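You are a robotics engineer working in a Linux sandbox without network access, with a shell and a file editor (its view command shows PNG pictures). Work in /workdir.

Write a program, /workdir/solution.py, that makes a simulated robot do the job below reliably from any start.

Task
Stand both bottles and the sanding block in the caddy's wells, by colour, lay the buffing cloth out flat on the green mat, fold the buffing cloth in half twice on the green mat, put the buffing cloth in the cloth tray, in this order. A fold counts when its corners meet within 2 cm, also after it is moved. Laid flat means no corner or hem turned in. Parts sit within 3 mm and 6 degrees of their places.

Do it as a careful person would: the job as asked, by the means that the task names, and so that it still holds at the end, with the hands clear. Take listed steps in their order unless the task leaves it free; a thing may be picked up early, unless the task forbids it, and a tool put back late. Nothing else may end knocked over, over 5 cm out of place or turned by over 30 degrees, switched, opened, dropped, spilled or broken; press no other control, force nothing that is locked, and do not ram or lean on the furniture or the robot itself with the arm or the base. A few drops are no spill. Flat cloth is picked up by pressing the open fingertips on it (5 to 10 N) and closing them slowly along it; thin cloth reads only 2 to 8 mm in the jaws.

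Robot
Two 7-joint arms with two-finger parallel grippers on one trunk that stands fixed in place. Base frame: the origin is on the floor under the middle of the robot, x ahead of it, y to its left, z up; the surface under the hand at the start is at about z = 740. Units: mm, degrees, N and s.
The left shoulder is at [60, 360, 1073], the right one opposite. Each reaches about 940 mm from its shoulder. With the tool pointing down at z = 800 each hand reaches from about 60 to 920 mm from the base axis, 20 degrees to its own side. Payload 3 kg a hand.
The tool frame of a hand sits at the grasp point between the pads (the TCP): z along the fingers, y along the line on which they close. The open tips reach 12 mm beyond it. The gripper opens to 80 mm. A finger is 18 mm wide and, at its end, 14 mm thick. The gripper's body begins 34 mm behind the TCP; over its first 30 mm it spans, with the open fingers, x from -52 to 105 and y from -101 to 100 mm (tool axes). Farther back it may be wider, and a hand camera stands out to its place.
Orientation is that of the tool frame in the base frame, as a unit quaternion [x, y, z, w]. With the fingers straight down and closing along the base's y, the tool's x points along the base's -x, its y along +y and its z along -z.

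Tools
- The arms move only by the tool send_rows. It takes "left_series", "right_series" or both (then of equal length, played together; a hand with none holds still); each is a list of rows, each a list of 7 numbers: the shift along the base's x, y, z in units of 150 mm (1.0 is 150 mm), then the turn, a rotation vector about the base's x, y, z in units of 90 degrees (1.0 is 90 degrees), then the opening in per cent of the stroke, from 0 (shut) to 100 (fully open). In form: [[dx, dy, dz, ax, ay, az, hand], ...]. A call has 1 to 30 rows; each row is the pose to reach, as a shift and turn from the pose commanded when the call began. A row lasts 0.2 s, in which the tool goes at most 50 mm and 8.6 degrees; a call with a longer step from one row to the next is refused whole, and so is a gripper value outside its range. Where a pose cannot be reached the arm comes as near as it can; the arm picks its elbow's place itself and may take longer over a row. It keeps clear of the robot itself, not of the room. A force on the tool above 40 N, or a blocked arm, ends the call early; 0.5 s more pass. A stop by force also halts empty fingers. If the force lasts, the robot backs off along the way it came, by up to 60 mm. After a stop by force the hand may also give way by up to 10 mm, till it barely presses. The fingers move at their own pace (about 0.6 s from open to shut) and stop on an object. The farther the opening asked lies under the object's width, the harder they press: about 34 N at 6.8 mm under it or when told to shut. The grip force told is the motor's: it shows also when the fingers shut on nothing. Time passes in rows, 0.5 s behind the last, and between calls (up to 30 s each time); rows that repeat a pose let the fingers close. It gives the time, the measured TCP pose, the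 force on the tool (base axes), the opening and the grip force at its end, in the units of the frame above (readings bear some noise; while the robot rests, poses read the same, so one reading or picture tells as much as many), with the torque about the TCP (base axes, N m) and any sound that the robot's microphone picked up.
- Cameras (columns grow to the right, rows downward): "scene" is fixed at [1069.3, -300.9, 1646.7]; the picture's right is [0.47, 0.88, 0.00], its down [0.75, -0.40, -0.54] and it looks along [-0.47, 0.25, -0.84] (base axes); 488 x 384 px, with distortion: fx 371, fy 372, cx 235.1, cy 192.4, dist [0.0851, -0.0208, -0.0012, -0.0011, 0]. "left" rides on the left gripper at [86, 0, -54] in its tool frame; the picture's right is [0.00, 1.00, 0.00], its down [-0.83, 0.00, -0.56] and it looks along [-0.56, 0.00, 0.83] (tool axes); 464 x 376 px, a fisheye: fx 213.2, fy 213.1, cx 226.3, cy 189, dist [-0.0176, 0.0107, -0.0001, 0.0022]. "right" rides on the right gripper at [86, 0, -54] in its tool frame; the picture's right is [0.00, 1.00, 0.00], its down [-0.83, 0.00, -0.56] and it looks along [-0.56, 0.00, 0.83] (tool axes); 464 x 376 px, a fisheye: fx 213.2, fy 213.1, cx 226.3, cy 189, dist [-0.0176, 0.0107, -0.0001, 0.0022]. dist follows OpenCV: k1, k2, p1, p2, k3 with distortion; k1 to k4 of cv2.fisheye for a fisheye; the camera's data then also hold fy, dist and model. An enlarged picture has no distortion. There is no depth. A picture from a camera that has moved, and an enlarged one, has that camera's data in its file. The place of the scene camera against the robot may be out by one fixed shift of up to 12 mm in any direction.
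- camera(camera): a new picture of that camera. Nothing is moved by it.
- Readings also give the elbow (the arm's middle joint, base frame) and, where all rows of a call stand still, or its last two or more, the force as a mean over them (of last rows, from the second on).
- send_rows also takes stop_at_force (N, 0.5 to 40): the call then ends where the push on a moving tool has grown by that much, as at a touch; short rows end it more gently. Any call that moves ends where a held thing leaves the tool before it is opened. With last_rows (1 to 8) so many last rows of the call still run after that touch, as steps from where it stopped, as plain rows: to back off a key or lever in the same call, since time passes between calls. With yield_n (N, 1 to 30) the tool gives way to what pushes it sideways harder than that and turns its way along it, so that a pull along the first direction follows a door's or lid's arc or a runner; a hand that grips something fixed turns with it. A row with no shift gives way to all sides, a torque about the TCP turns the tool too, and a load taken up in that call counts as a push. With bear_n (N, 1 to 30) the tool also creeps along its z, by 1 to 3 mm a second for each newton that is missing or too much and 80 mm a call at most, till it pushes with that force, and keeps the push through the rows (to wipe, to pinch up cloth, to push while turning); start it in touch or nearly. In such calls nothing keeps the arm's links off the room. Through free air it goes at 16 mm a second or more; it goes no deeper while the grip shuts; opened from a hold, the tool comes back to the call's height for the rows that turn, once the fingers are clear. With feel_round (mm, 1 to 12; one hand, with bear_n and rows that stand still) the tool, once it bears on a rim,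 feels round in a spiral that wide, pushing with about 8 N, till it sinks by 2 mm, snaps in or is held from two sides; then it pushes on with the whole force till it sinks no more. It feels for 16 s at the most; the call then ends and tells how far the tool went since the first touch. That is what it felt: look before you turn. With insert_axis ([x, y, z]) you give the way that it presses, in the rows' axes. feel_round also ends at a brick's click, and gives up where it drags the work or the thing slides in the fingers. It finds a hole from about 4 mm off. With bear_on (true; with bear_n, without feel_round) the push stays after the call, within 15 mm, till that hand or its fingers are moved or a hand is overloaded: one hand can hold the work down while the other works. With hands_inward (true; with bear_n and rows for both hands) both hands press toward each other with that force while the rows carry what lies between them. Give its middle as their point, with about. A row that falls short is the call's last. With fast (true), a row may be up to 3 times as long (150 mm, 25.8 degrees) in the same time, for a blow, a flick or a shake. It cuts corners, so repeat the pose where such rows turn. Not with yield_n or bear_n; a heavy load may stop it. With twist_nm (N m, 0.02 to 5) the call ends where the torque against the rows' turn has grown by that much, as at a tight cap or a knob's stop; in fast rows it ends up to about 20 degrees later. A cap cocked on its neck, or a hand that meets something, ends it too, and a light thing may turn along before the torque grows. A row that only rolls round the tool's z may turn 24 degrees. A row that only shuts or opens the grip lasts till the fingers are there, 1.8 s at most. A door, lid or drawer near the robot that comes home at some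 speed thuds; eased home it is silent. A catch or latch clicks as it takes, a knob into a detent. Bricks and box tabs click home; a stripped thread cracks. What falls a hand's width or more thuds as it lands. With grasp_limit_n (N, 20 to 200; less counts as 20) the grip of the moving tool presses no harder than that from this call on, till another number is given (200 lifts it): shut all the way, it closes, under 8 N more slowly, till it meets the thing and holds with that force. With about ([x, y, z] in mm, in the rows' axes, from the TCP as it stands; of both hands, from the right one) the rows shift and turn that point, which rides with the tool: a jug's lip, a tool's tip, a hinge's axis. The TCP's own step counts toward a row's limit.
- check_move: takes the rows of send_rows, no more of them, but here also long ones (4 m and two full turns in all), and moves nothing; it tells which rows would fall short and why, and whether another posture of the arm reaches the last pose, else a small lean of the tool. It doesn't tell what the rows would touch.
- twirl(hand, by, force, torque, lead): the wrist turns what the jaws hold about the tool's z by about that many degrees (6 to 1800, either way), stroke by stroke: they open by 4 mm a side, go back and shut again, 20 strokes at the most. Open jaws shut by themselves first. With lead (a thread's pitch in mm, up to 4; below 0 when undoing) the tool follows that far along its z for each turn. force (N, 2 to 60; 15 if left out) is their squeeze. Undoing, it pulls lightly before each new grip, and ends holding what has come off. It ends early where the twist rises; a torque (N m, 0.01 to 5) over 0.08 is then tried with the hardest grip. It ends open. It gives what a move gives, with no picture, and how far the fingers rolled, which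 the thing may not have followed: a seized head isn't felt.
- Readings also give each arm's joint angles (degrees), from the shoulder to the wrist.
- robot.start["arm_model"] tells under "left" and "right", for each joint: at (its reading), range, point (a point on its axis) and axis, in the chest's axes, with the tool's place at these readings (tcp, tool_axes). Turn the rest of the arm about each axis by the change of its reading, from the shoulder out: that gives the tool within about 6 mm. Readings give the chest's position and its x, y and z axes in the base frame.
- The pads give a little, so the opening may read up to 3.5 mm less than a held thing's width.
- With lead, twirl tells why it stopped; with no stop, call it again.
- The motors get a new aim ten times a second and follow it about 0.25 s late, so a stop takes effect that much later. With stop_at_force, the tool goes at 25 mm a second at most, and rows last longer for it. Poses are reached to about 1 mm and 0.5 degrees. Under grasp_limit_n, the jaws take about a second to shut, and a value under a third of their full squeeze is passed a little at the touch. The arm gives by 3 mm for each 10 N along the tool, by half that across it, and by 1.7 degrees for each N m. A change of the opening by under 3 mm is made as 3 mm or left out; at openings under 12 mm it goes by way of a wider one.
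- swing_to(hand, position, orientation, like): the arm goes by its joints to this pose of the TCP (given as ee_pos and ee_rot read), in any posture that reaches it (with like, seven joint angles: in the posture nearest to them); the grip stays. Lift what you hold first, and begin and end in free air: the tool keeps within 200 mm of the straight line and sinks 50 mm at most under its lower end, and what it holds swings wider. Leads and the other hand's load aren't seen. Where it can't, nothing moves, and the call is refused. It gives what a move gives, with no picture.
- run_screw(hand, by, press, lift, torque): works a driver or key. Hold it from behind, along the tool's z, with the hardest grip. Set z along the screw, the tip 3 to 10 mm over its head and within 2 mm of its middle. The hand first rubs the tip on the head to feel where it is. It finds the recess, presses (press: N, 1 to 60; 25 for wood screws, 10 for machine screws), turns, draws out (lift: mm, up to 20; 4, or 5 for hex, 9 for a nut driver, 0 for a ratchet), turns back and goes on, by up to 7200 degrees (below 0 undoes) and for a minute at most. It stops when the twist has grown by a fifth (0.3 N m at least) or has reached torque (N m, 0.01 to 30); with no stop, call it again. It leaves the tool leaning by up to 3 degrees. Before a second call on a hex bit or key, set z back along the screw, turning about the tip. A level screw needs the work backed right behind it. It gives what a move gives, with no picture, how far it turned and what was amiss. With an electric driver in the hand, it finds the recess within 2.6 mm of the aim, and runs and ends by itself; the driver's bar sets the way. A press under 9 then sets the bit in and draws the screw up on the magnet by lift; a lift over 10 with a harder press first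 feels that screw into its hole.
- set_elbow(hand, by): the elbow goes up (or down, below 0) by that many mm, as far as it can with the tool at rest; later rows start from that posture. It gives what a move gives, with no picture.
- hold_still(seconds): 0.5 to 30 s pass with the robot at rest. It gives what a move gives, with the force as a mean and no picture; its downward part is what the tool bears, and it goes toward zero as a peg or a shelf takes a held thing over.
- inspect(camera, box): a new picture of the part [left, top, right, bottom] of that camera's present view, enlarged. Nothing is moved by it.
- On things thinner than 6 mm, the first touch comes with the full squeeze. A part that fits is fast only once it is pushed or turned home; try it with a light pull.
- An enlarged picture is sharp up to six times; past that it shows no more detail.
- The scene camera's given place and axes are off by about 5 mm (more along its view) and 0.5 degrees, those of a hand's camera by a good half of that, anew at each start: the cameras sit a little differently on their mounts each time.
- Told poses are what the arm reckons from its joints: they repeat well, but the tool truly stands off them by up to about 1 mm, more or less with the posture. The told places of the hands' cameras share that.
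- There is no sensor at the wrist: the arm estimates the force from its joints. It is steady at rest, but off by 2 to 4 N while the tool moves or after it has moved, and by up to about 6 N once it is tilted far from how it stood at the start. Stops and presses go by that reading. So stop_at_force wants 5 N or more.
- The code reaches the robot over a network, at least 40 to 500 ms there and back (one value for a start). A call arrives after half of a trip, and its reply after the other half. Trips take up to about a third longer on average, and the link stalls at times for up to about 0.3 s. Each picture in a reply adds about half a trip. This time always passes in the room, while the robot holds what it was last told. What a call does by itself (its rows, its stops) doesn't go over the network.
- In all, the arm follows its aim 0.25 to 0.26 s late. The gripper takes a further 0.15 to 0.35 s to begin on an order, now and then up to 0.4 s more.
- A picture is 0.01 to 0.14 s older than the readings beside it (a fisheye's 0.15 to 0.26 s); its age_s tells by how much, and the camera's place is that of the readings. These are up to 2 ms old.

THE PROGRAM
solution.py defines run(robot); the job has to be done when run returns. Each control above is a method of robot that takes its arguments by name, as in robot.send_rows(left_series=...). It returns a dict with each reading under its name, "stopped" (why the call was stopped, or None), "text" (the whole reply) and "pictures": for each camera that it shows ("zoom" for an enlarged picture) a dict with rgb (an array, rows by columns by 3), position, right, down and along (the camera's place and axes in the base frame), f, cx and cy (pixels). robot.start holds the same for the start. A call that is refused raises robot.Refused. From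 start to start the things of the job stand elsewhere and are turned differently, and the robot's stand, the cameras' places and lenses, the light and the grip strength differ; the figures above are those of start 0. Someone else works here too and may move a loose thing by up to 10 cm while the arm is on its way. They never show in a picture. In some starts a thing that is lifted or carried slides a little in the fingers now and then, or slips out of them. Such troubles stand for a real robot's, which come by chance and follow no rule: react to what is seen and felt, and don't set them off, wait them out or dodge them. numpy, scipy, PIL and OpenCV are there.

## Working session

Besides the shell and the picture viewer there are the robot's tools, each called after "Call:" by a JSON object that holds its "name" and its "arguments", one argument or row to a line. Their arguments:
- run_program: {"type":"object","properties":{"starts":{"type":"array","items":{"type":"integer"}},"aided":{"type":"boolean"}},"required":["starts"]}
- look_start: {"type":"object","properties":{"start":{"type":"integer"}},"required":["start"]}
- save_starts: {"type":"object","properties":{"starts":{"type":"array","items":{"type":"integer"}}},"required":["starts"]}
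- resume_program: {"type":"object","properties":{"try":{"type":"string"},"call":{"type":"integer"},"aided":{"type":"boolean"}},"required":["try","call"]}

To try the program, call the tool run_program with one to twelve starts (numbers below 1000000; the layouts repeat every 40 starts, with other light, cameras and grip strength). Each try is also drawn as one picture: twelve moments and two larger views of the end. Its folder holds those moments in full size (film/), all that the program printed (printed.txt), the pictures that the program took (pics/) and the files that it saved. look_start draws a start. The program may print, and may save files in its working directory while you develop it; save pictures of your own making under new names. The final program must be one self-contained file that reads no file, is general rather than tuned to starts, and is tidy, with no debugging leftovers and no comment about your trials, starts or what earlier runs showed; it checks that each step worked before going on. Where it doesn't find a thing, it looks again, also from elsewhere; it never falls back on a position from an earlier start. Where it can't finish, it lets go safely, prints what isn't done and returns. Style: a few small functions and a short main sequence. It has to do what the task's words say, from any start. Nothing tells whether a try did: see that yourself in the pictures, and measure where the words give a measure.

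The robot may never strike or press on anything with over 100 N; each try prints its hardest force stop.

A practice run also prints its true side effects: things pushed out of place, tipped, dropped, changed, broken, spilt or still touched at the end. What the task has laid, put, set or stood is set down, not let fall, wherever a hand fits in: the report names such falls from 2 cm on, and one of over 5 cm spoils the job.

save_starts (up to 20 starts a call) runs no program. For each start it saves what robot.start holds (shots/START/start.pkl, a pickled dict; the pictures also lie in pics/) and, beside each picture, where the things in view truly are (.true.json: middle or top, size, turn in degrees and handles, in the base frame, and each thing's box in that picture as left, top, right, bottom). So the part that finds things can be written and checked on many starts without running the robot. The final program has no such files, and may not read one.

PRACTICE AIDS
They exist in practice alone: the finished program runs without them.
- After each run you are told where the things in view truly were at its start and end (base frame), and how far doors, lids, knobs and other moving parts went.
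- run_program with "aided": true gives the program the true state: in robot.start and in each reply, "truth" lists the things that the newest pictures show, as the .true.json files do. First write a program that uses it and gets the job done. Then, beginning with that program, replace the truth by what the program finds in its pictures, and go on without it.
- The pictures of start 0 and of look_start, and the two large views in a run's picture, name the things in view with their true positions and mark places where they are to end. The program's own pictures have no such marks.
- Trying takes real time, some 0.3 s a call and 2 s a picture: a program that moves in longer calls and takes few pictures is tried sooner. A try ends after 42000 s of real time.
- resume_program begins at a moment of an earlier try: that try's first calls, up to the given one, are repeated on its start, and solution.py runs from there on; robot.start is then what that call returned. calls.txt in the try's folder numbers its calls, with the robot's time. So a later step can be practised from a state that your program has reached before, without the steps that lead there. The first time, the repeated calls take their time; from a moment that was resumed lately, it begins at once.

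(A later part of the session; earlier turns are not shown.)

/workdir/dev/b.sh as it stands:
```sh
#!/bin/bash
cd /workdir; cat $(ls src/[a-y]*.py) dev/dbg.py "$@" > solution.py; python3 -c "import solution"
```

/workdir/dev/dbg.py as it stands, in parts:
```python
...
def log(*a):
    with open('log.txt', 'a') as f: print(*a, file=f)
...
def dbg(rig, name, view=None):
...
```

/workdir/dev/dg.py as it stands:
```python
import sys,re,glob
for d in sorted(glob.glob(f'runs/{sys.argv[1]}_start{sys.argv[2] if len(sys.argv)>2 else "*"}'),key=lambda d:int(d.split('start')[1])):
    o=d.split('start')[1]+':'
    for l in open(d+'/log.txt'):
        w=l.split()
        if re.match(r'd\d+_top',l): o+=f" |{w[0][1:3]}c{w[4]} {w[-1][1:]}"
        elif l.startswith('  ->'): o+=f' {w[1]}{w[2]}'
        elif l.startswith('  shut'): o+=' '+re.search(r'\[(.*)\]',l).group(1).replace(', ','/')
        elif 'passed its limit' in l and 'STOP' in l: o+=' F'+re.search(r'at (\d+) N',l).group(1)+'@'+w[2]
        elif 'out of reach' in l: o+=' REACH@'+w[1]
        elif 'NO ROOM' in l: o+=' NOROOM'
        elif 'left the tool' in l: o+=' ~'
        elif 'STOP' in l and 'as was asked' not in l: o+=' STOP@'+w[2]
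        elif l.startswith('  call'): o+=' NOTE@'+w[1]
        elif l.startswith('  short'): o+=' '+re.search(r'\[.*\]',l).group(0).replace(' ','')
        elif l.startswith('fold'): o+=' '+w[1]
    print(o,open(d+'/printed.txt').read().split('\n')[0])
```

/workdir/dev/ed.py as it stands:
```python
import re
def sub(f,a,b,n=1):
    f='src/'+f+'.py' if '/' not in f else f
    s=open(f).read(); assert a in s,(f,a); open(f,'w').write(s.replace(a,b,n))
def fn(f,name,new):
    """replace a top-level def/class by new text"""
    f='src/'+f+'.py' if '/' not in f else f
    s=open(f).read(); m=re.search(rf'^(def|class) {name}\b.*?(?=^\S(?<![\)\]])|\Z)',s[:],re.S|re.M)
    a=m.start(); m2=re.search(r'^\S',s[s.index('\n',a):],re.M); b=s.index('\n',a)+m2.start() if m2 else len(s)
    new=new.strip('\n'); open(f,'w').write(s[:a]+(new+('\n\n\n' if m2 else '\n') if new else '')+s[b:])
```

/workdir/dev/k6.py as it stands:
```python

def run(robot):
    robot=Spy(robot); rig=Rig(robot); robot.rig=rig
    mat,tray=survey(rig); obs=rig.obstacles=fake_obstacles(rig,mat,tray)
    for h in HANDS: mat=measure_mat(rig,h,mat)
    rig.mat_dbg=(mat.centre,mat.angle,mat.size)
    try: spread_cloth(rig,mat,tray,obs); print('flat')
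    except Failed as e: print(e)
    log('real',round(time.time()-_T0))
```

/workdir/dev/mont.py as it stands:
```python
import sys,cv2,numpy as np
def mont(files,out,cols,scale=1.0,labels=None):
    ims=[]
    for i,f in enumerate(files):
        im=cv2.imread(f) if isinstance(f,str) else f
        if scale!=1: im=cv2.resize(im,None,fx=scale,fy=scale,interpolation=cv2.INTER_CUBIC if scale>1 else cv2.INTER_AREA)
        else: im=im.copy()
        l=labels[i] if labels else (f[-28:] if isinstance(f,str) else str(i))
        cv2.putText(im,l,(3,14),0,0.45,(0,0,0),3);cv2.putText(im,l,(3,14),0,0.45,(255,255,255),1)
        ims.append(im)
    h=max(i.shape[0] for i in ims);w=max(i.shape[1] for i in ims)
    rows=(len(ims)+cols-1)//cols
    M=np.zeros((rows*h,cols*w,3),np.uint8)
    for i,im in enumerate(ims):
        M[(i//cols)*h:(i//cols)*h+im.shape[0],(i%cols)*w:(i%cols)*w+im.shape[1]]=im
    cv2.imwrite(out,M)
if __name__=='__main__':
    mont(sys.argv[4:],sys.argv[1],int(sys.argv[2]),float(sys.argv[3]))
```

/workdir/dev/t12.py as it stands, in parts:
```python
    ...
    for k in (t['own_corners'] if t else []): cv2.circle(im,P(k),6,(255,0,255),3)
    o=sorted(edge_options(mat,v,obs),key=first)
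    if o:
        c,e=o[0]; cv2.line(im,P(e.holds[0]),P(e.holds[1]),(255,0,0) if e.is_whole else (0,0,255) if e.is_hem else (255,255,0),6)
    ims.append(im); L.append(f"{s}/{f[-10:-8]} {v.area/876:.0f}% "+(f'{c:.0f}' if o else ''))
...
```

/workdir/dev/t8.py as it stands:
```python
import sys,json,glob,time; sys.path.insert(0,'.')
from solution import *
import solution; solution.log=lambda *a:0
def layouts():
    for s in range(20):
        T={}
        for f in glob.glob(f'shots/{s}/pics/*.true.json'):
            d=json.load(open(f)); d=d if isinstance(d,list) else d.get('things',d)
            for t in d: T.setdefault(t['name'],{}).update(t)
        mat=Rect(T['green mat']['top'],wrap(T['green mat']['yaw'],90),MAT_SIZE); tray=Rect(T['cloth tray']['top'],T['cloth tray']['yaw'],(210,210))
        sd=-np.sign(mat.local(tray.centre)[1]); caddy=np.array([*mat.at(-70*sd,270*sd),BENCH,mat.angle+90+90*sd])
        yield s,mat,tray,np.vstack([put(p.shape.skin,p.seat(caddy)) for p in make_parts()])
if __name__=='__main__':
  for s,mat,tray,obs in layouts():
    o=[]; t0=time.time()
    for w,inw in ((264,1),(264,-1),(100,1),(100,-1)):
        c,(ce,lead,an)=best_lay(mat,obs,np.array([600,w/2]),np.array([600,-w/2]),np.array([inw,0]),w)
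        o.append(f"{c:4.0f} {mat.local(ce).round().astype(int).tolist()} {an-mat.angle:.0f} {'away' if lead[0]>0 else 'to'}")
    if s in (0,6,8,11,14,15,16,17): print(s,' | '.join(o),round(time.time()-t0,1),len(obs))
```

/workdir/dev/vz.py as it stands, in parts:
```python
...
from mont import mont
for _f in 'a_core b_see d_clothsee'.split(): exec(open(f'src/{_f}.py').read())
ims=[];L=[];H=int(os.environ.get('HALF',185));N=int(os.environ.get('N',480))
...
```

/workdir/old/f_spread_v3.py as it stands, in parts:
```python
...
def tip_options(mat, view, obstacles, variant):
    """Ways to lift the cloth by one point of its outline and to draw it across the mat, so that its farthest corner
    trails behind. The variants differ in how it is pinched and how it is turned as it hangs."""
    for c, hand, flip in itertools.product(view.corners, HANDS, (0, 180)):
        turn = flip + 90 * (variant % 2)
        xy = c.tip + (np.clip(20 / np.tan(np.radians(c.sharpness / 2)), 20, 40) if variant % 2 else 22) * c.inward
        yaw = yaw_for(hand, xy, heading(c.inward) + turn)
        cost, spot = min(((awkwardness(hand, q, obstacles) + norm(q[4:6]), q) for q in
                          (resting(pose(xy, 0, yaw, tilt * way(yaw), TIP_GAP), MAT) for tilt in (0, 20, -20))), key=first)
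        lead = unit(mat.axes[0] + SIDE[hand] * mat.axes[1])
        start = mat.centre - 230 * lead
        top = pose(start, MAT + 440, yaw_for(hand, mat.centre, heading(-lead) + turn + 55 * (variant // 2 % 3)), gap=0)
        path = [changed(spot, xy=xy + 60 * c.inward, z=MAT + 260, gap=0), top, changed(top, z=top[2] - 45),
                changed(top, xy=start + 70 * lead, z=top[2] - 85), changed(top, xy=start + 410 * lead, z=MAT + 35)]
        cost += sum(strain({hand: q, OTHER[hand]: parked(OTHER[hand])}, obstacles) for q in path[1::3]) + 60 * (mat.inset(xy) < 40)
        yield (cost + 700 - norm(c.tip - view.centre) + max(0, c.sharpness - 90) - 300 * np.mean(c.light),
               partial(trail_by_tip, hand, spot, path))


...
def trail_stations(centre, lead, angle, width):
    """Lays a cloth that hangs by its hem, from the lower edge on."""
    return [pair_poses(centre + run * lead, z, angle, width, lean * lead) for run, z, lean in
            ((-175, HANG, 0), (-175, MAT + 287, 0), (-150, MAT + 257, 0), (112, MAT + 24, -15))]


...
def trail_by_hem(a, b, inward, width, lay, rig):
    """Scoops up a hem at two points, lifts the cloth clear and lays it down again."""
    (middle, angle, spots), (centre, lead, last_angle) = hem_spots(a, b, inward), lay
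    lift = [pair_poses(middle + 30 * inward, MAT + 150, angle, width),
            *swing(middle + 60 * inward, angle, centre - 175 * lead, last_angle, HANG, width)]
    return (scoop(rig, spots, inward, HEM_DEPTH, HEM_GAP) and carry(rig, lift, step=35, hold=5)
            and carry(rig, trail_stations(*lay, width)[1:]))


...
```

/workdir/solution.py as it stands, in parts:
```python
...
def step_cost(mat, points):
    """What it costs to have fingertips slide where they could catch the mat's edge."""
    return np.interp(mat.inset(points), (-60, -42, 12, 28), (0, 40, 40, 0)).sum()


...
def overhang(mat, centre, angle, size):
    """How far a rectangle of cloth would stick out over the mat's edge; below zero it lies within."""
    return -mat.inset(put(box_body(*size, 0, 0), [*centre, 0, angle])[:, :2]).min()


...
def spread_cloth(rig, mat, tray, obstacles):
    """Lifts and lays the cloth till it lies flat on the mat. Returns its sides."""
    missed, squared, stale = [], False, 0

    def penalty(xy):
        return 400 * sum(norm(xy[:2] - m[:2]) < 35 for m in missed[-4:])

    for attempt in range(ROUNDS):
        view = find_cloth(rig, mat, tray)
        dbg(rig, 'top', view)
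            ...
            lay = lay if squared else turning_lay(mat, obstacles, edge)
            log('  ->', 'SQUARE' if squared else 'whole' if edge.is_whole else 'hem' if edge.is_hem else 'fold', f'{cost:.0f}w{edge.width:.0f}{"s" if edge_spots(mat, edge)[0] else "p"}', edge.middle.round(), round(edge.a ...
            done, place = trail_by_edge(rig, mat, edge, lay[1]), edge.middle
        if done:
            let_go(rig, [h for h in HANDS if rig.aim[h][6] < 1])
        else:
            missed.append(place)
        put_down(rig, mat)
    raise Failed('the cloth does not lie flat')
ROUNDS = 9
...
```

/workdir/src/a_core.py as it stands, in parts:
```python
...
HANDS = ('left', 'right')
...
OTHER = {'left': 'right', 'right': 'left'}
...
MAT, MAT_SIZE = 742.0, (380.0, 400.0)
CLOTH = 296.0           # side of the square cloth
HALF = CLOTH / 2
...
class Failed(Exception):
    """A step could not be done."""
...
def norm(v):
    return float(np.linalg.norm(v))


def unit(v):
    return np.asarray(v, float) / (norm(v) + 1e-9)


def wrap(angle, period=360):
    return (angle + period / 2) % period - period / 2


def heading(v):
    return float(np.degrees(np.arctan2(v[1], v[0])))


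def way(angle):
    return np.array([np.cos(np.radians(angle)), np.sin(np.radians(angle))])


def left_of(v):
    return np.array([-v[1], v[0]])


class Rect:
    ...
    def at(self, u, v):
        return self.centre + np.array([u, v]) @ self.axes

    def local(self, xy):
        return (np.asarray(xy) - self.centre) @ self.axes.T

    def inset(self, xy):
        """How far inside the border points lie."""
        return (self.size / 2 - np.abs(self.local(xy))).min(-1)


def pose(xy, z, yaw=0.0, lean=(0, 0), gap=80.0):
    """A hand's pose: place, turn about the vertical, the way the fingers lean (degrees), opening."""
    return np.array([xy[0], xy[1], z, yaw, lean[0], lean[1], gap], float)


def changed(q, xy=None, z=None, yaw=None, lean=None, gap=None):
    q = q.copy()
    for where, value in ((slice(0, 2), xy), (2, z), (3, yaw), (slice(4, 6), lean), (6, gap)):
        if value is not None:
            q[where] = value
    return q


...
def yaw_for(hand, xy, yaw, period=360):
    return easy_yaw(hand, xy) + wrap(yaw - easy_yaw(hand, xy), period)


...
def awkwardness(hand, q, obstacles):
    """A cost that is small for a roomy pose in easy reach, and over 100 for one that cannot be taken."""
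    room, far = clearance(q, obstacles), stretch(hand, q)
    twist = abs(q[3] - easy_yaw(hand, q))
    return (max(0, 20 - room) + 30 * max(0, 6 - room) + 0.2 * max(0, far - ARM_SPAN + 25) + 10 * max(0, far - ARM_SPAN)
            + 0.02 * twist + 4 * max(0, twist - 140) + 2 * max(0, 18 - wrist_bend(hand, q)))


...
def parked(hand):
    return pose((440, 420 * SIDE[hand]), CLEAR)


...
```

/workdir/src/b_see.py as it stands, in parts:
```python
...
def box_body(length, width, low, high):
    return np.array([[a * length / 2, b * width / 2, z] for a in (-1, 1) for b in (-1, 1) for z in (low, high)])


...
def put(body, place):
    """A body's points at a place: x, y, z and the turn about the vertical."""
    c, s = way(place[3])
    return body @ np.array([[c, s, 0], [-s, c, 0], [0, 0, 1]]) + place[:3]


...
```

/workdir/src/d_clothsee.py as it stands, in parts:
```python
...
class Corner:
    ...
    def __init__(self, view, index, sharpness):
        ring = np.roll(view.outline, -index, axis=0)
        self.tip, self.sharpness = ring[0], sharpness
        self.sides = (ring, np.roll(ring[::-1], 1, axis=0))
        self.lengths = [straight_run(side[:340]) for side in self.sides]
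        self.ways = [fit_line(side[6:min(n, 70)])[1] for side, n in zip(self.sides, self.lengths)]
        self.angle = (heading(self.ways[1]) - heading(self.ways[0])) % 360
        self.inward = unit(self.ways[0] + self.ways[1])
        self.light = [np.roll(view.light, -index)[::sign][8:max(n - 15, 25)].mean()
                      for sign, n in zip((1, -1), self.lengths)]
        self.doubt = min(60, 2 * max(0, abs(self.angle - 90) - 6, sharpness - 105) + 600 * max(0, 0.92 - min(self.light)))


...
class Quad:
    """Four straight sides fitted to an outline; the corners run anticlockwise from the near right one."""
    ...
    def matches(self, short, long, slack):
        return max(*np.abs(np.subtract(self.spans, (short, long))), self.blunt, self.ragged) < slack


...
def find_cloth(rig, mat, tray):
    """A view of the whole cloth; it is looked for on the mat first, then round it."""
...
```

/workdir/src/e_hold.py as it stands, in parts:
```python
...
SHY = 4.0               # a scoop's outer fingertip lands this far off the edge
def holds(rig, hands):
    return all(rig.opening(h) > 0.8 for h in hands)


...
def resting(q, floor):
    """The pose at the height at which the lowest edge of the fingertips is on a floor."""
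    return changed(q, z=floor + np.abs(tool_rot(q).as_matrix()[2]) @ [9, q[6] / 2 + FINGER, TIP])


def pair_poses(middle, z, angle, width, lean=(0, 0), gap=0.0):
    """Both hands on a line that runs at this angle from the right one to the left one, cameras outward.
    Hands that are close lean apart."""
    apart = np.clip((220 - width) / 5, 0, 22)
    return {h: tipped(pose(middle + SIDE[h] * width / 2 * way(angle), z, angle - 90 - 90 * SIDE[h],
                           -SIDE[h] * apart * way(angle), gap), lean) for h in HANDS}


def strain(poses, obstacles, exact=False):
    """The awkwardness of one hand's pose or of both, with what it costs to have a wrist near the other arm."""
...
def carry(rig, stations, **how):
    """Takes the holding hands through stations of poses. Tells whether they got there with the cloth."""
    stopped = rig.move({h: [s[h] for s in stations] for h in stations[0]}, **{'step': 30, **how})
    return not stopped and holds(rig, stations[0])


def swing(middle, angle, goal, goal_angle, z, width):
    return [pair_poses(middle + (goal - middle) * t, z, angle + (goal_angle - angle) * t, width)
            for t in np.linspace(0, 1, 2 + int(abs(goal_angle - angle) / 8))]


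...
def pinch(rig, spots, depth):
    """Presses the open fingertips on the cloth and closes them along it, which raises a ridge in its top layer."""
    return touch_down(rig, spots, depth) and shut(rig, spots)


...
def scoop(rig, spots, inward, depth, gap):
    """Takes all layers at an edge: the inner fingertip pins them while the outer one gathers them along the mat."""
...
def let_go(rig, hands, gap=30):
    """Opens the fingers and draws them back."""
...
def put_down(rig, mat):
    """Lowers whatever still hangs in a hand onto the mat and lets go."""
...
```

View /workdir/dev/m1.png

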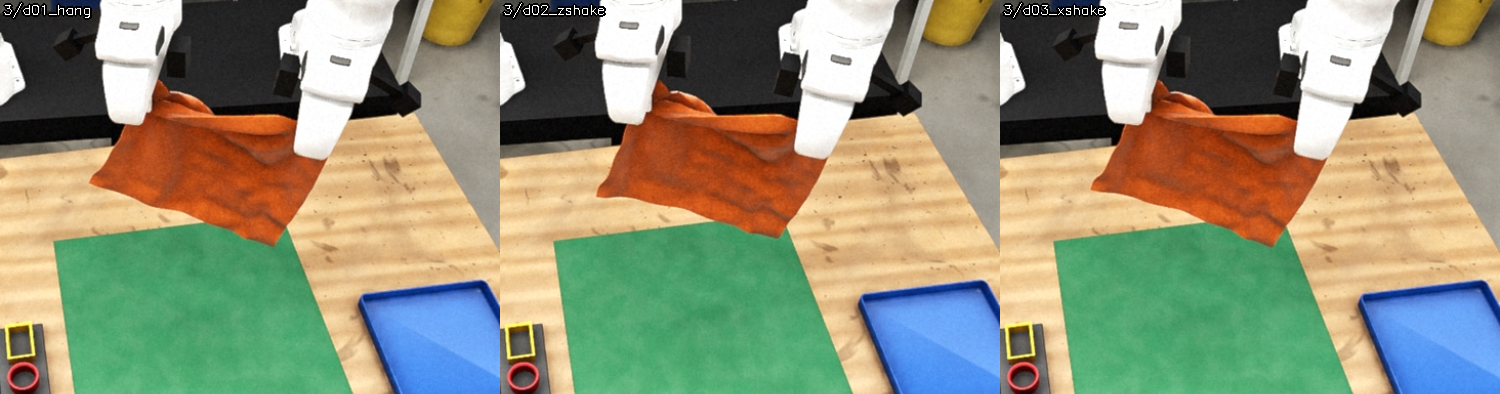

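```bash
cd /workdir && cp src/f_spread.py old/f_spread_v4.py && cat > src/f_spread.py <<'E'


# ---------------------------------------------------------------- spreading the cloth

TIP_GAP = 56.0          # opening for a pinch at a point of the outline
HEM_GAP, HEM_DEPTH = 36.0, 1.3      # scoop at a hem
END = 16                # from a corner to the middle of a scoop, along the hem
WIDTH = CLOTH - 2 * END


class Hem:
    """A straight stretch of the outline that begins at a corner, with the two points at which it would be lifted."""

    def __init__(self, view, corner, k):
        side, length = corner.sides[k], corner.lengths[k]
        far = min(view.corners, key=lambda c: norm(c.tip - side[int(CLOTH)]))
        span = norm(far.tip - corner.tip)
        bulge = np.abs((side[:int(span)] - corner.tip) @ left_of(unit(far.tip - corner.tip))).max()
        self.whole = CLOTH - 35 < span < CLOTH + 12 and bulge < 16
        length = int(span) if self.whole else min(length, int(CLOTH))
        self.holds = a, b = side[[END, length - (END if length > 110 else 8)]]
        self.middle, self.width, self.inward = (a + b) / 2, norm(b - a), left_of(unit(b - a)) * (1 - 2 * k)
        self.angle = 90 + wrap(heading(b - a) - 90, 180)
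        self.facing = np.sign(-self.inward @ left_of(way(self.angle)))
        self.spots = pair_poses(self.middle + (HEM_GAP - SHY) * self.inward, MAT + 16, self.angle, self.width)
        light = corner.lights[k][8:max(length - 15, 25)].mean()
        self.likely = self.width > 74 and light > 0.885 and (corner.doubt < 60 or length > 200)
        self.cost = 0.6 * (CLOTH - length) + 1500 * max(0, 0.95 - light) + corner.doubt + (far.doubt if self.whole else 80)


def step_cost(mat, points):
    """What it costs to have fingertips slide where they could catch the mat's edge."""
    return np.interp(mat.inset(points), (-60, -42, 12, 28), (0, 40, 40, 0)).sum()


def hem_options(mat, view, obstacles):
    for hem in (Hem(view, corner, k) for corner in view.corners for k in (0, 1)):
        if hem.likely and (cost := strain(hem.spots, obstacles, True)) < 90:
            yield cost + hem.cost + step_cost(mat, hem.holds), hem


def trail_stations(centre, lead, angle, width):
    """Lays a cloth that hangs by its hem, from the lower edge on."""
    return [pair_poses(centre + run * lead, MAT + z, angle, width) for run, z in
            ((-175, 320), (-175, 285), (-150, 255), (112, 22))]


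def overhang(mat, centre, angle, size):
    """How far a rectangle of cloth would stick out over the mat's edge; below zero it lies within."""
    return -mat.inset(put(box_body(*size, 0, 0), [*centre, 0, angle])[:, :2]).min()


def easiest_lay(lays, width, obstacles):
    return min(((cost + sum(strain(s, obstacles) for s in trail_stations(*lay, width)[::3]), lay) for cost, lay in lays), key=first)


def next_hem_cost(mat, obstacles, centre, out):
    """How hard it would be to take the hem on one side of a cloth that lies open round a point."""
    hem, angle = centre + HALF * out, 90 + wrap(heading(out), 180)
    aside = np.abs(mat.local(put(box_body(CLOTH, CLOTH, 0, 0), [*centre, 0, angle])[:, :2])[:, 1]).max()
    return (2 * strain(pair_poses(hem - 50 * out, MAT + 16, angle, WIDTH), obstacles, True) + max(0, aside - 200)
            + step_cost(mat, [hem + s * WIDTH / 2 * way(angle) for s in (1, -1)]) + 0.1 * norm(centre - mat.centre))


def square_lays(mat, hem):
    """Ways to lay the cloth out on the mat by a whole hem, the same side up."""
    for angle, u, v in itertools.product(mat.angle + np.arange(0, 181, 15), (0, -15, -30), (-35, 0, 35)):
        if 25 < angle < 155 and (over := overhang(mat, mat.at(u, v), angle, (CLOTH, CLOTH))) < 10:
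            yield np.interp(over, (-40, -10, 10), (0, 25, 130)), (mat.at(u, v), hem.facing * left_of(way(angle)), angle)


def turning_lays(mat, obstacles):
    """Ways to lay the cloth by a whole hem so that the opposite hem can be taken next."""
    for angle, u, v in itertools.product((75, 90, 105), (10, -10, -110, -140), (-50, 0, 50)):
        yield next_hem_cost(mat, obstacles, mat.at(u, v), way(angle + 90)), (mat.at(u, v), way(angle - 90), angle)


def slanting_lays(mat, obstacles, hem):
    """Ways to lay the cloth by part of a hem so that the held corner's other hem, which hangs straight, can be taken next."""
    for angle, u, v in itertools.product((38, 52, 128, 142), (0, -50, -100, -140), (-40, 0, 40)):
        out = way(angle) * np.sign((hem.holds[0] - hem.middle) @ way(hem.angle))
        cost = next_hem_cost(mat, obstacles, mat.at(u, v), out)
        for side in (1, -1) if cost < 250 else ():
            yield cost + 40 * (side != hem.facing), (mat.at(u, v) + (WIDTH - hem.width) / 2 * out, side * left_of(way(angle)), angle)


def trail_by_hem(rig, hem, centre, lead, angle):
    """Scoops up a hem at two points, lifts the cloth clear and lays it down again."""
    lift = [pair_poses(hem.middle + 60 * hem.inward, MAT + 150, hem.angle, hem.width),
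            *swing(hem.middle + 90 * hem.inward, hem.angle, centre - 175 * lead, angle, MAT + 320, hem.width)]
    return (scoop(rig, hem.spots, hem.inward, HEM_DEPTH, HEM_GAP) and carry(rig, lift, step=35, hold=5)
            and carry(rig, trail_stations(centre, lead, angle, hem.width)[1:]))


def tip_options(mat, view, obstacles, variant):
    """Ways to lift the cloth by one point of its outline and to draw it across the mat, so that its farthest corner
    trails behind. The variants differ in how it is pinched and how it is turned as it hangs."""
    for c, hand, flip, side in itertools.product(view.corners, HANDS, (0, 180), (1, -1)):
        turn = flip + 90 * (variant % 2)
        xy = c.tip + (np.clip(20 / np.tan(np.radians(c.sharpness / 2)), 20, 35) if variant % 2 else 22) * c.inward
        yaw = yaw_for(hand, xy, heading(c.inward) + turn)
        cost, spot = min(((awkwardness(hand, q, obstacles) + norm(q[4:6]), q) for q in
                          (resting(pose(xy, 0, yaw, tilt * way(yaw), TIP_GAP), MAT) for tilt in (0, 20, -20))), key=first)
        lead = side * mat.axes[1]
        start = mat.at(np.clip(590 - mat.centre[0], -90, 0), 0) - 210 * lead
        top = pose(start, MAT + 440, yaw_for(hand, mat.centre, heading(-lead) + turn + 55 * (variant // 2 % 3)), gap=0)
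        path = [changed(spot, xy=xy + 60 * c.inward, z=MAT + 260, gap=0), top, changed(top, z=top[2] - 45),
                changed(top, xy=start + 50 * lead, z=top[2] - 85), changed(top, xy=start + 390 * lead, z=MAT + 35)]
        cost += sum(strain({hand: q, OTHER[hand]: parked(OTHER[hand])}, obstacles) for q in path[1::3]) + step_cost(mat, [xy])
        yield cost - norm(c.tip - view.centre) + max(0, c.sharpness - 90) - 300 * np.mean(c.light), (hand, spot, path)


def trail_by_tip(rig, hand, spot, path):
    stations = [{hand: q} for q in path]
    return pinch(rig, {hand: spot}, 10) and carry(rig, stations[:2], step=45, hold=5) and carry(rig, stations[2:])


def lies_flat(mat, quad):
    return quad.matches(CLOTH, CLOTH, 13) and mat.inset(quad.outline).min() > -8


def spread_cloth(rig, mat, tray, obstacles):
    """Lifts and lays the cloth till it lies flat on the mat. Returns its sides."""
    missed, squared, by_tip, by_hem = [], False, 0, 0

    def penalty(xy):
        return 400 * sum(norm(xy[:2] - m[:2]) < 35 for m in missed)

    for _ in range(ROUNDS):
        view = find_cloth(rig, mat, tray)
        dbg(rig, 'top', view)
        quad = Quad(view.outline)
        if lies_flat(mat, quad):
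            return quad
        cost, hem = min(((c + penalty(h.middle), h) for c, h in hem_options(mat, view, obstacles)), key=first, default=(np.inf, None))
        by_hem += 1
        if cost > 600 or by_hem > (7 if view.area > 0.8 * CLOTH ** 2 else 3):
            hand, spot, path = min(tip_options(mat, view, obstacles, by_tip), key=lambda o: o[0] + penalty(o[1][1]))[1]
            log('  -> tip', '.')
            done, place, squared, by_tip, by_hem = trail_by_tip(rig, hand, spot, path), spot, False, by_tip + 1, 0
        else:
            cost0 = cost  # DBG
            cost, lay = easiest_lay(square_lays(mat, hem), hem.width, obstacles) if hem.whole and not squared else (np.inf, None)
            squared = cost < (500 if hem.facing > 0 else 100)
            if not squared:
                cost, lay = easiest_lay(turning_lays(mat, obstacles) if hem.width > 190 else slanting_lays(mat, obstacles, hem), hem.width, obstacles)
            log('  ->', 'SQUARE' if squared else 'turn' if hem.width > 190 else 'slant', f'{cost0:.0f}w{hem.width:.0f}', hem.middle.round(), round(hem.angle), round(cost), mat.local(lay[0]).round(), round(heading(lay[1])), round(lay[2]))
            done, place = trail_by_hem(rig, hem, *lay), hem.middle
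        if done:
            let_go(rig, [h for h in HANDS if rig.aim[h][6] < 1])
        missed = [] if done else missed + [place]
        put_down(rig, mat)
    raise Failed('the cloth does not lie flat')
ROUNDS = 9
E
python3 - <<'E'
import sys; sys.path.insert(0,'dev')
from ed import *
sub('d_clothsee',"""        self.light = [np.roll(view.light, -index)[::sign][8:max(n - 15, 25)].mean()
                      for sign, n in zip((1, -1), self.lengths)]
""","""        self.lights = [np.roll(view.light, -index)[::sign] for sign in (1, -1)]
        self.light = [light[8:max(n - 15, 25)].mean() for light, n in zip(self.lights, self.lengths)]
""")
E
sed -i 's/edge_options/hem_options/; s/(255,0,0) if e.is_whole else (0,0,255) if e.is_hem else (255,255,0)/(255,0,0) if e.whole else (0,0,255)/' dev/t12.py
dev/b.sh dev/q.py dev/k6.py; cat > dev/t11.py <<'E'
import sys; sys.path.insert(0,'dev')
from t8 import *
class E: pass
for s,mat,tray,obs in layouts():
    if s not in (0,6,8,11,14,15,16,17): continue
    o=[]; t0=time.time()
    for f,w,b in ((square_lays,264,0),(turning_lays,264,0),(slanting_lays,90,1),(slanting_lays,90,-1)):
        e=E(); e.facing=1; e.angle=90; e.width=w; e.middle=np.zeros(2); e.holds=[np.array([0,b])]
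        c,(ce,lead,an)=easiest_lay(f(mat,e) if f is square_lays else f(mat,obs) if f is turning_lays else f(mat,obs,e),w,obs); o.append(f"{c:4.0f} {mat.local(ce).round().astype(int).tolist()} {an:.0f} {heading(lead):.0f}")
    print(s,' | '.join(o),round(time.time()-t0,1))
E
python3 dev/t11.py; COLS=12 SC=0.29 python3 dev/t12.py runs/075_start{4,5,14} runs/076_start{3,5}
```

```text
0   16 [0, 0] 90 180 |   16 [10, 0] 90 0 |  117 [19, 54] 38 128 |  121 [19, -14] 142 -128 0.4
6   85 [0, 0] 151 -119 |   73 [-140, 0] 75 -15 |  133 [-129, -5] 142 -128 |  279 [-175, -39] 52 -38 0.5
8   52 [-30, -35] 100 -170 |   47 [-140, 0] 90 0 |  156 [-141, 37] 128 -142 |  122 [-127, -41] 38 128 0.4
11   27 [0, 0] 88 178 |   28 [-10, 0] 90 0 |  167 [-73, 16] 38 128 |  140 [-117, -16] 38 128 0.5
14   29 [0, 0] 81 171 |   56 [-140, 0] 75 -15 |  184 [-176, 2] 142 -128 |  133 [-109, -24] 38 128 0.5
15   30 [0, 0] 98 -172 |   38 [-140, 0] 105 15 |  113 [-65, 44] 38 128 |  126 [-96, -75] 128 -142 0.4
16   54 [-30, -35] 101 -169 |   37 [-110, -50] 105 15 |  150 [-139, 38] 128 -142 |  119 [-128, -39] 38 128 0.4
17   35 [0, 0] 85 175 |   15 [10, 0] 90 0 |  149 [-123, 7] 142 -128 |  114 [-67, -7] 142 -128 0.4Traceback (most recent call last):
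  File "/workdir/dev/t12.py", line 16, in <module>
    o=sorted(hem_options(mat,v,obs),key=first)
  File "/workdir/solution.py", line 1213, in hem_options
    for hem in (Hem(view, corner, k) for corner in view.corners for k in (0, 1)):
               ^^^^^^^^^^^^^^^^^^^^^^^^^^^^^^^^^^^^^^^^^^^^^^^^^^^^^^^^^^^^^^^^^
  File "/workdir/solution.py", line 1213, in <genexpr>
    for hem in (Hem(view, corner, k) for corner in view.corners for k in (0, 1)):
                ~~~^^^^^^^^^^^^^^^^^
  File "/workdir/solution.py", line 1194, in __init__
    bulge = np.abs((side[:int(span)] - corner.tip) @ left_of(unit(far.tip - corner.tip))).max()
    return umr_maximum(a, axis, None, out, keepdims, initial, where)
ValueError: zero-size array to reduction operation maximum which has no identity
```

View /workdir/dev/m1.png

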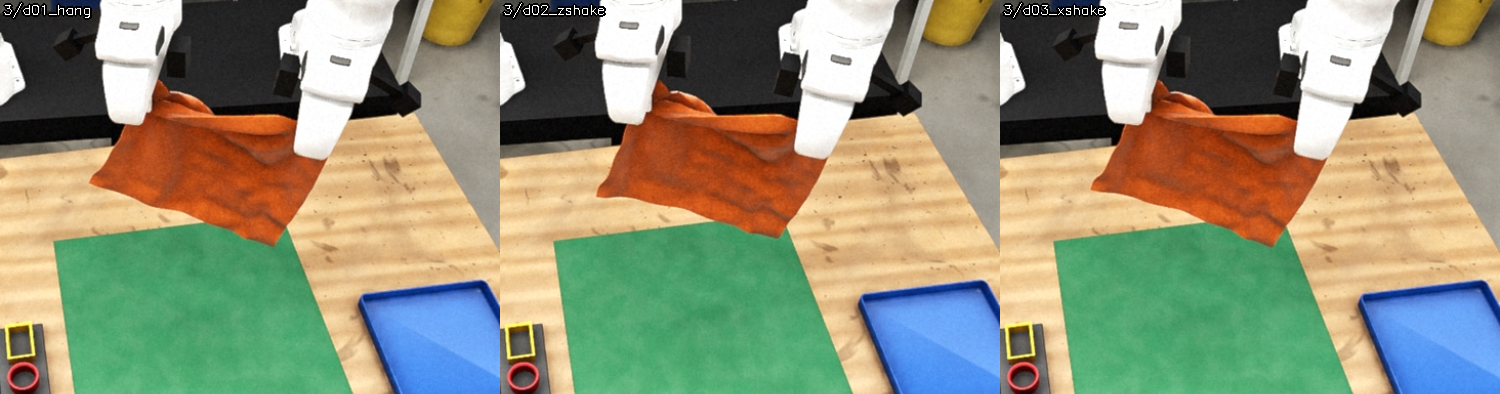

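```bash
cd /workdir && python3 - <<'E'
import sys; sys.path.insert(0,'dev')
from ed import *
sub('f_spread',"side[:int(span)] - corner.tip","side[:int(span) + 1] - corner.tip")
sub('f_spread',"norm(c.tip - side[int(CLOTH)])","norm(c.tip - side[:int(CLOTH)][-1])")
sub('f_spread',"for side in (1, -1) if cost < 250 else ():","for side in (1, -1):")
E
dev/b.sh dev/q.py dev/k6.py; rm dev/m1.png; COLS=12 SC=0.29 python3 dev/t12.py runs/075_start{4,5,14} runs/076_start{3,5}; ls dev/m1.png
```

```text
dev/m1.png
```

Call:
{"name": "run_program", "arguments": {
  "starts": [4,5,6,8,14,17],
  "aided": true
}}

```text
start 4: the program ran to its end; ended at 260 s after 96 calls; force stops 0; side effects: none; picture: runs/078_start4/film.png
truly, at the start (base frame, mm): polish bottle middle [500.0, 271.0, 790.0], turned -180.0 degrees; sealant bottle middle [717.0, 332.0, 786.0], turned 171.0 degrees; sanding block middle [834.0, 325.0, 763.0], turned 152.0 degrees; buffing cloth middle [665.0, 28.0, 765.0], its own corners [[630.0, 94.0, 743.0], [582.0, 19.0, 763.0], [744.0, 19.0, 743.0], [751.0, 83.0, 754.0]], 23% lying open; green mat top [695.0, -17.0, 742.0], turned -94.0 degrees; cloth tray top [596.0, -376.0, 744.0], turned -103.0 degrees; polishing caddy middle [645.0, 258.0, 754.0], turned -4.0 degrees; cloth tray middle [596.0, -376.0, 752.0], turned -103.0 degrees; red test lead middle [644.0, 529.0, 742.0]; red plug middle [760.0, 495.0, 746.0], turned -94.0 degrees
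truly, at the end (base frame, mm): polish bottle middle [500.0, 271.0, 790.0], turned -180.0 degrees; sealant bottle middle [717.0, 332.0, 786.0], turned 171.0 degrees; sanding block middle [834.0, 325.0, 763.0], turned 152.0 degrees; buffing cloth middle [707.0, -34.0, 744.0], its own corners [[833.0, 120.0, 758.0], [861.0, -156.0, 746.0], [576.0, -194.0, 748.0], [550.0, 99.0, 743.0]], 97% lying open; green mat top [695.0, -17.0, 742.0], turned -94.0 degrees; cloth tray top [596.0, -376.0, 744.0], turned -103.0 degrees
flat

start 5: the program ran to its end; ended at 460 s after 161 calls; force stops 0; side effects: none; picture: runs/078_start5/film.png
truly, at the start (base frame, mm): polish bottle middle [763.0, -383.0, 790.0], turned -50.0 degrees; sealant bottle middle [537.0, -292.0, 786.0], turned -34.0 degrees; sanding block middle [659.0, -336.0, 763.0], turned -30.0 degrees; buffing cloth middle [646.0, 117.0, 762.0], its own corners [[696.0, 48.0, 743.0], [738.0, 115.0, 757.0], [568.0, 120.0, 743.0], [608.0, 59.0, 754.0]], 24% lying open; green mat top [686.0, 50.0, 742.0], turned 86.0 degrees; cloth tray top [773.0, 383.0, 744.0], turned 80.0 degrees; right lamp cluster middle [518.0, -525.0, 804.0], turned 86.0 degrees; red plug middle [621.0, -462.0, 746.0], turned 86.0 degrees; cloth tray middle [773.0, 383.0, 752.0], turned 80.0 degrees; polishing caddy middle [736.0, -225.0, 754.0], turned 176.0 degrees; red plug middle [617.0, -512.0, 746.0], turned 86.0 degrees
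truly, at the end (base frame, mm): polish bottle middle [763.0, -383.0, 790.0], turned -50.0 degrees; sealant bottle middle [537.0, -292.0, 786.0], turned -34.0 degrees; sanding block middle [659.0, -336.0, 763.0], turned -30.0 degrees; buffing cloth middle [693.0, 36.0, 744.0], its own corners [[826.0, -67.0, 749.0], [549.0, -54.0, 750.0], [560.0, 190.0, 753.0], [840.0, 165.0, 758.0]], 88% lying open; green mat top [686.0, 50.0, 742.0], turned 86.0 degrees; cloth tray top [773.0, 383.0, 744.0], turned 80.0 degrees; polishing caddy middle [736.0, -225.0, 754.0], turned 176.0 degrees; cloth tray middle [773.0, 383.0, 752.0], turned 80.0 degrees; red plug middle [621.0, -462.0, 746.0], turned 86.0 degrees
the cloth does not lie flat

start 6: the program ran to its end; ended at 439 s after 154 calls; force stops 2, the hardest at 60 N; side effects: none; picture: runs/078_start6/film.png
truly, at the start (base frame, mm): polish bottle middle [523.0, 111.0, 790.0], turned 143.0 degrees; sealant bottle middle [874.0, 12.0, 786.0], turned 113.0 degrees; sanding block middle [604.0, 213.0, 763.0], turned -174.0 degrees; buffing cloth middle [796.0, -281.0, 759.0], its own corners [[747.0, -244.0, 743.0], [695.0, -300.0, 768.0], [840.0, -295.0, 743.0], [838.0, -186.0, 743.0]], 27% lying open; green mat top [748.0, -235.0, 742.0], turned -104.0 degrees; cloth tray top [692.0, -598.0, 744.0], turned -119.0 degrees; polishing caddy middle [744.0, 44.0, 754.0], turned -14.0 degrees; red test lead middle [787.0, 311.0, 742.0]; red plug middle [897.0, 259.0, 746.0], turned -104.0 degrees
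truly, at the end (base frame, mm): polish bottle middle [523.0, 111.0, 790.0], turned 143.0 degrees; sealant bottle middle [874.0, 12.0, 786.0], turned 113.0 degrees; sanding block middle [604.0, 213.0, 763.0], turned -174.0 degrees; buffing cloth middle [636.0, -223.0, 753.0], its own corners [[626.0, -406.0, 745.0], [600.0, -182.0, 752.0], [706.0, -43.0, 753.0], [646.0, -234.0, 743.0]], 35% lying open; green mat top [748.0, -235.0, 742.0], turned -104.0 degrees; cloth tray top [692.0, -598.0, 744.0], turned -119.0 degrees; cloth tray middle [692.0, -598.0, 752.0], turned -119.0 degrees
the cloth does not lie flat

start 8: the program ran to its end; ended at 383 s after 126 calls; force stops 0; side effects: none; picture: runs/078_start8/film.png
truly, at the start (base frame, mm): polish bottle middle [382.0, 305.0, 790.0], turned 10.0 degrees; sealant bottle middle [747.0, 486.0, 786.0], turned 31.0 degrees; sanding block middle [571.0, 453.0, 763.0], turned -23.0 degrees; buffing cloth middle [795.0, 211.0, 761.0], its own corners [[737.0, 230.0, 743.0], [708.0, 159.0, 754.0], [852.0, 227.0, 746.0], [837.0, 322.0, 754.0]], 24% lying open; green mat top [728.0, 127.0, 742.0], turned -80.0 degrees; cloth tray top [667.0, -244.0, 744.0], turned -74.0 degrees; polishing caddy middle [614.0, 381.0, 754.0], turned 10.0 degrees; red test lead middle [548.0, 644.0, 742.0]; red plug middle [670.0, 639.0, 746.0], turned -80.0 degrees
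truly, at the end (base frame, mm): polish bottle middle [382.0, 305.0, 790.0], turned 10.0 degrees; sealant bottle middle [747.0, 486.0, 786.0], turned 31.0 degrees; sanding block middle [571.0, 453.0, 763.0], turned -23.0 degrees; buffing cloth middle [645.0, 89.0, 753.0], its own corners [[633.0, 87.0, 743.0], [679.0, -82.0, 754.0], [628.0, 131.0, 743.0], [571.0, 272.0, 743.0]], 55% lying open; green mat top [728.0, 127.0, 742.0], turned -80.0 degrees; cloth tray top [667.0, -244.0, 744.0], turned -74.0 degrees; cloth tray middle [667.0, -244.0, 752.0], turned -74.0 degrees
the cloth does not lie flat

start 14: the program ran to its end; ended at 183 s after 74 calls; force stops 1, the hardest at 53 N; side effects: none; picture: runs/078_start14/film.png
truly, at the start (base frame, mm): polish bottle middle [871.0, -199.0, 790.0], turned -47.0 degrees; sealant bottle middle [648.0, -206.0, 786.0], turned 137.0 degrees; sanding block middle [717.0, -303.0, 763.0], turned -109.0 degrees; buffing cloth middle [632.0, 199.0, 761.0], its own corners [[674.0, 166.0, 743.0], [711.0, 243.0, 762.0], [582.0, 173.0, 743.0], [610.0, 106.0, 743.0]], 22% lying open; green mat top [709.0, 166.0, 742.0], turned 81.0 degrees; cloth tray top [820.0, 501.0, 744.0], turned 94.0 degrees; red plug middle [605.0, -339.0, 746.0], turned 81.0 degrees; right lamp cluster middle [498.0, -394.0, 804.0], turned 81.0 degrees; red plug middle [598.0, -388.0, 746.0], turned 81.0 degrees; red test lead middle [719.0, -382.0, 742.0]; polishing caddy middle [738.0, -111.0, 754.0], turned 171.0 degrees; blue plug middle [590.0, -438.0, 746.0], turned 81.0 degrees; blue test lead middle [704.0, -481.0, 742.0]; blue plug middle [583.0, -487.0, 746.0], turned 81.0 degrees; green plug middle [575.0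, -537.0, 746.0], turned 81.0 degrees; breakout box middle [458.0, -595.0, 786.0], turned 81.0 degrees
truly, at the end (base frame, mm): polish bottle middle [871.0, -199.0, 790.0], turned -47.0 degrees; sealant bottle middle [648.0, -206.0, 786.0], turned 137.0 degrees; sanding block middle [717.0, -303.0, 763.0], turned -109.0 degrees; buffing cloth middle [718.0, 158.0, 744.0], its own corners [[608.0, 323.0, 743.0], [558.0, 35.0, 744.0], [839.0, -7.0, 755.0], [874.0, 270.0, 757.0]], 98% lying open; green mat top [709.0, 166.0, 742.0], turned 81.0 degrees; cloth tray top [820.0, 501.0, 744.0], turned 94.0 degrees; wiring chart middle [305.0, -572.0, 930.0], turned 81.0 degrees; right lamp cluster middle [498.0, -394.0, 804.0], turned 81.0 degrees; breakout box middle [458.0, -595.0, 786.0], turned 81.0 degrees
flat

start 17: the program ran to its end; ended at 410 s after 149 calls; force stops 2, the hardest at 54 N; side effects: none; picture: runs/078_start17/film.png
truly, at the start (base frame, mm): polish bottle middle [415.0, 230.0, 790.0], turned 165.0 degrees; sealant bottle middle [756.0, 223.0, 786.0], turned -2.0 degrees; sanding block middle [703.0, 303.0, 763.0], turned -20.0 degrees; buffing cloth middle [708.0, -158.0, 763.0], its own corners [[641.0, -127.0, 743.0], [624.0, -213.0, 756.0], [750.0, -129.0, 743.0], [723.0, -56.0, 744.0]], 23% lying open; green mat top [688.0, -132.0, 742.0], turned -95.0 degrees; cloth tray top [635.0, -473.0, 744.0], turned -107.0 degrees; cloth tray middle [635.0, -473.0, 752.0], turned -107.0 degrees; polishing caddy middle [640.0, 143.0, 754.0], turned -5.0 degrees; red test lead middle [641.0, 414.0, 742.0]; red plug middle [757.0, 379.0, 746.0], turned -95.0 degrees; red plug middle [761.0, 429.0, 746.0],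 turned -95.0 degrees; blue test lead middle [648.0, 513.0, 742.0]; right lamp cluster middle [860.0, 441.0, 804.0], turned -95.0 degrees
truly, at the end (base frame, mm): polish bottle middle [415.0, 230.0, 790.0], turned 165.0 degrees; sealant bottle middle [756.0, 223.0, 786.0], turned -2.0 degrees; sanding block middle [703.0, 303.0, 763.0], turned -20.0 degrees; buffing cloth middle [560.0, -156.0, 755.0], its own corners [[650.0, -74.0, 743.0], [517.0, 12.0, 743.0], [621.0, -111.0, 743.0], [592.0, -317.0, 748.0]], 40% lying open; green mat top [688.0, -132.0, 742.0], turned -95.0 degrees; cloth tray top [635.0, -473.0, 744.0], turned -106.0 degrees; cloth tray middle [635.0, -473.0, 752.0], turned -106.0 degrees
the cloth does not lie flat
```

```bash
cd /workdir; python3 dev/dg.py 078; rm dev/m1.png; ROWS=1 COLS=9 SC=0.38 python3 dev/t12.py runs/078_start{4,5,6,8,14,17}
```

```text
4: |01c21 .23 tip. 2.2 |02c33 .38 tip. 3.0 |03c47 .4 turn202w192 3.0/2.6 |04c63 .89 SQUARE53w245 3.0/3.7 |05c80 .94 turn71w247 2.6/3.7 |06c96 .97 flat
5: |01c23 .24 tip. 4.6 |02c35 .31 tip. 3.8 |03c47 .55 slant233w143 2.4/3.0 |04c65 .73 turn171w221 2.4/3.0 |05c82 .83 turn123w222 3.0/3.5 |06c98 .89 SQUARE51w235 ~ 1.9/4.3 |07c115 .88 turn77w231 3.5/3.8 |08c131 .89 turn109w232 3.0/10.0 |09c148 .89 SQUARE19w235 3.5/4.3 the cloth does not lie flat
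6: |01c21 .27 tip. 4.1 |02c33 .36 tip. ~ 3.1 |03c46 .43 slant258w75 2.9/2.9 |04c62 .52 turn228w223 1.9/1.9 |05c81 .97 turn137w202 F54@89 ~ 2.9/9.4 |06c101 .97 SQUARE94w240 F60@109 2.4/2.4 STOP@111 |07c119 .19 tip. ~ 3.8 |08c132 .29 tip. 4.8 |09c144 .34 tip. 2.9 the cloth does not lie flat
8: |01c23 .24 tip. 2.0 |02c35 .56 slant361w85 2.7/2.2 |03c54 .51 tip. 3.6 |04c66 .58 slant173w132 NOROOM |05c72 .58 slant573w132 NOROOM |06c78 .58 tip. ~ 2.7 |07c91 .53 tip. 3.1 |08c103 .56 tip. 2.1 |09c116 .48 tip. 4.2 the cloth does not lie flat
14: |01c22 .22 tip. 2.8 |02c34 .42 slant257w118 2.2/2.2 |03c55 .64 SQUARE41w253 F53@64 2.8/2.8 |04c74 .98 flat
17: |01c21 .23 tip. 3.4 |02c33 .39 slant229w93 F48@42 2.7/2.2 |03c51 .27 tip. 3.8 |04c66 .37 tip. 10.4 |05c78 .53 tip. 3.5 |06c91 .54 tip. 2.9 |07c103 .39 slant431w111 F54@111 2.2/2.6 |08c121 .42 slant368w87 2.6/3.2 |09c139 .5 tip. 3.8 the cloth does not lie flat
```

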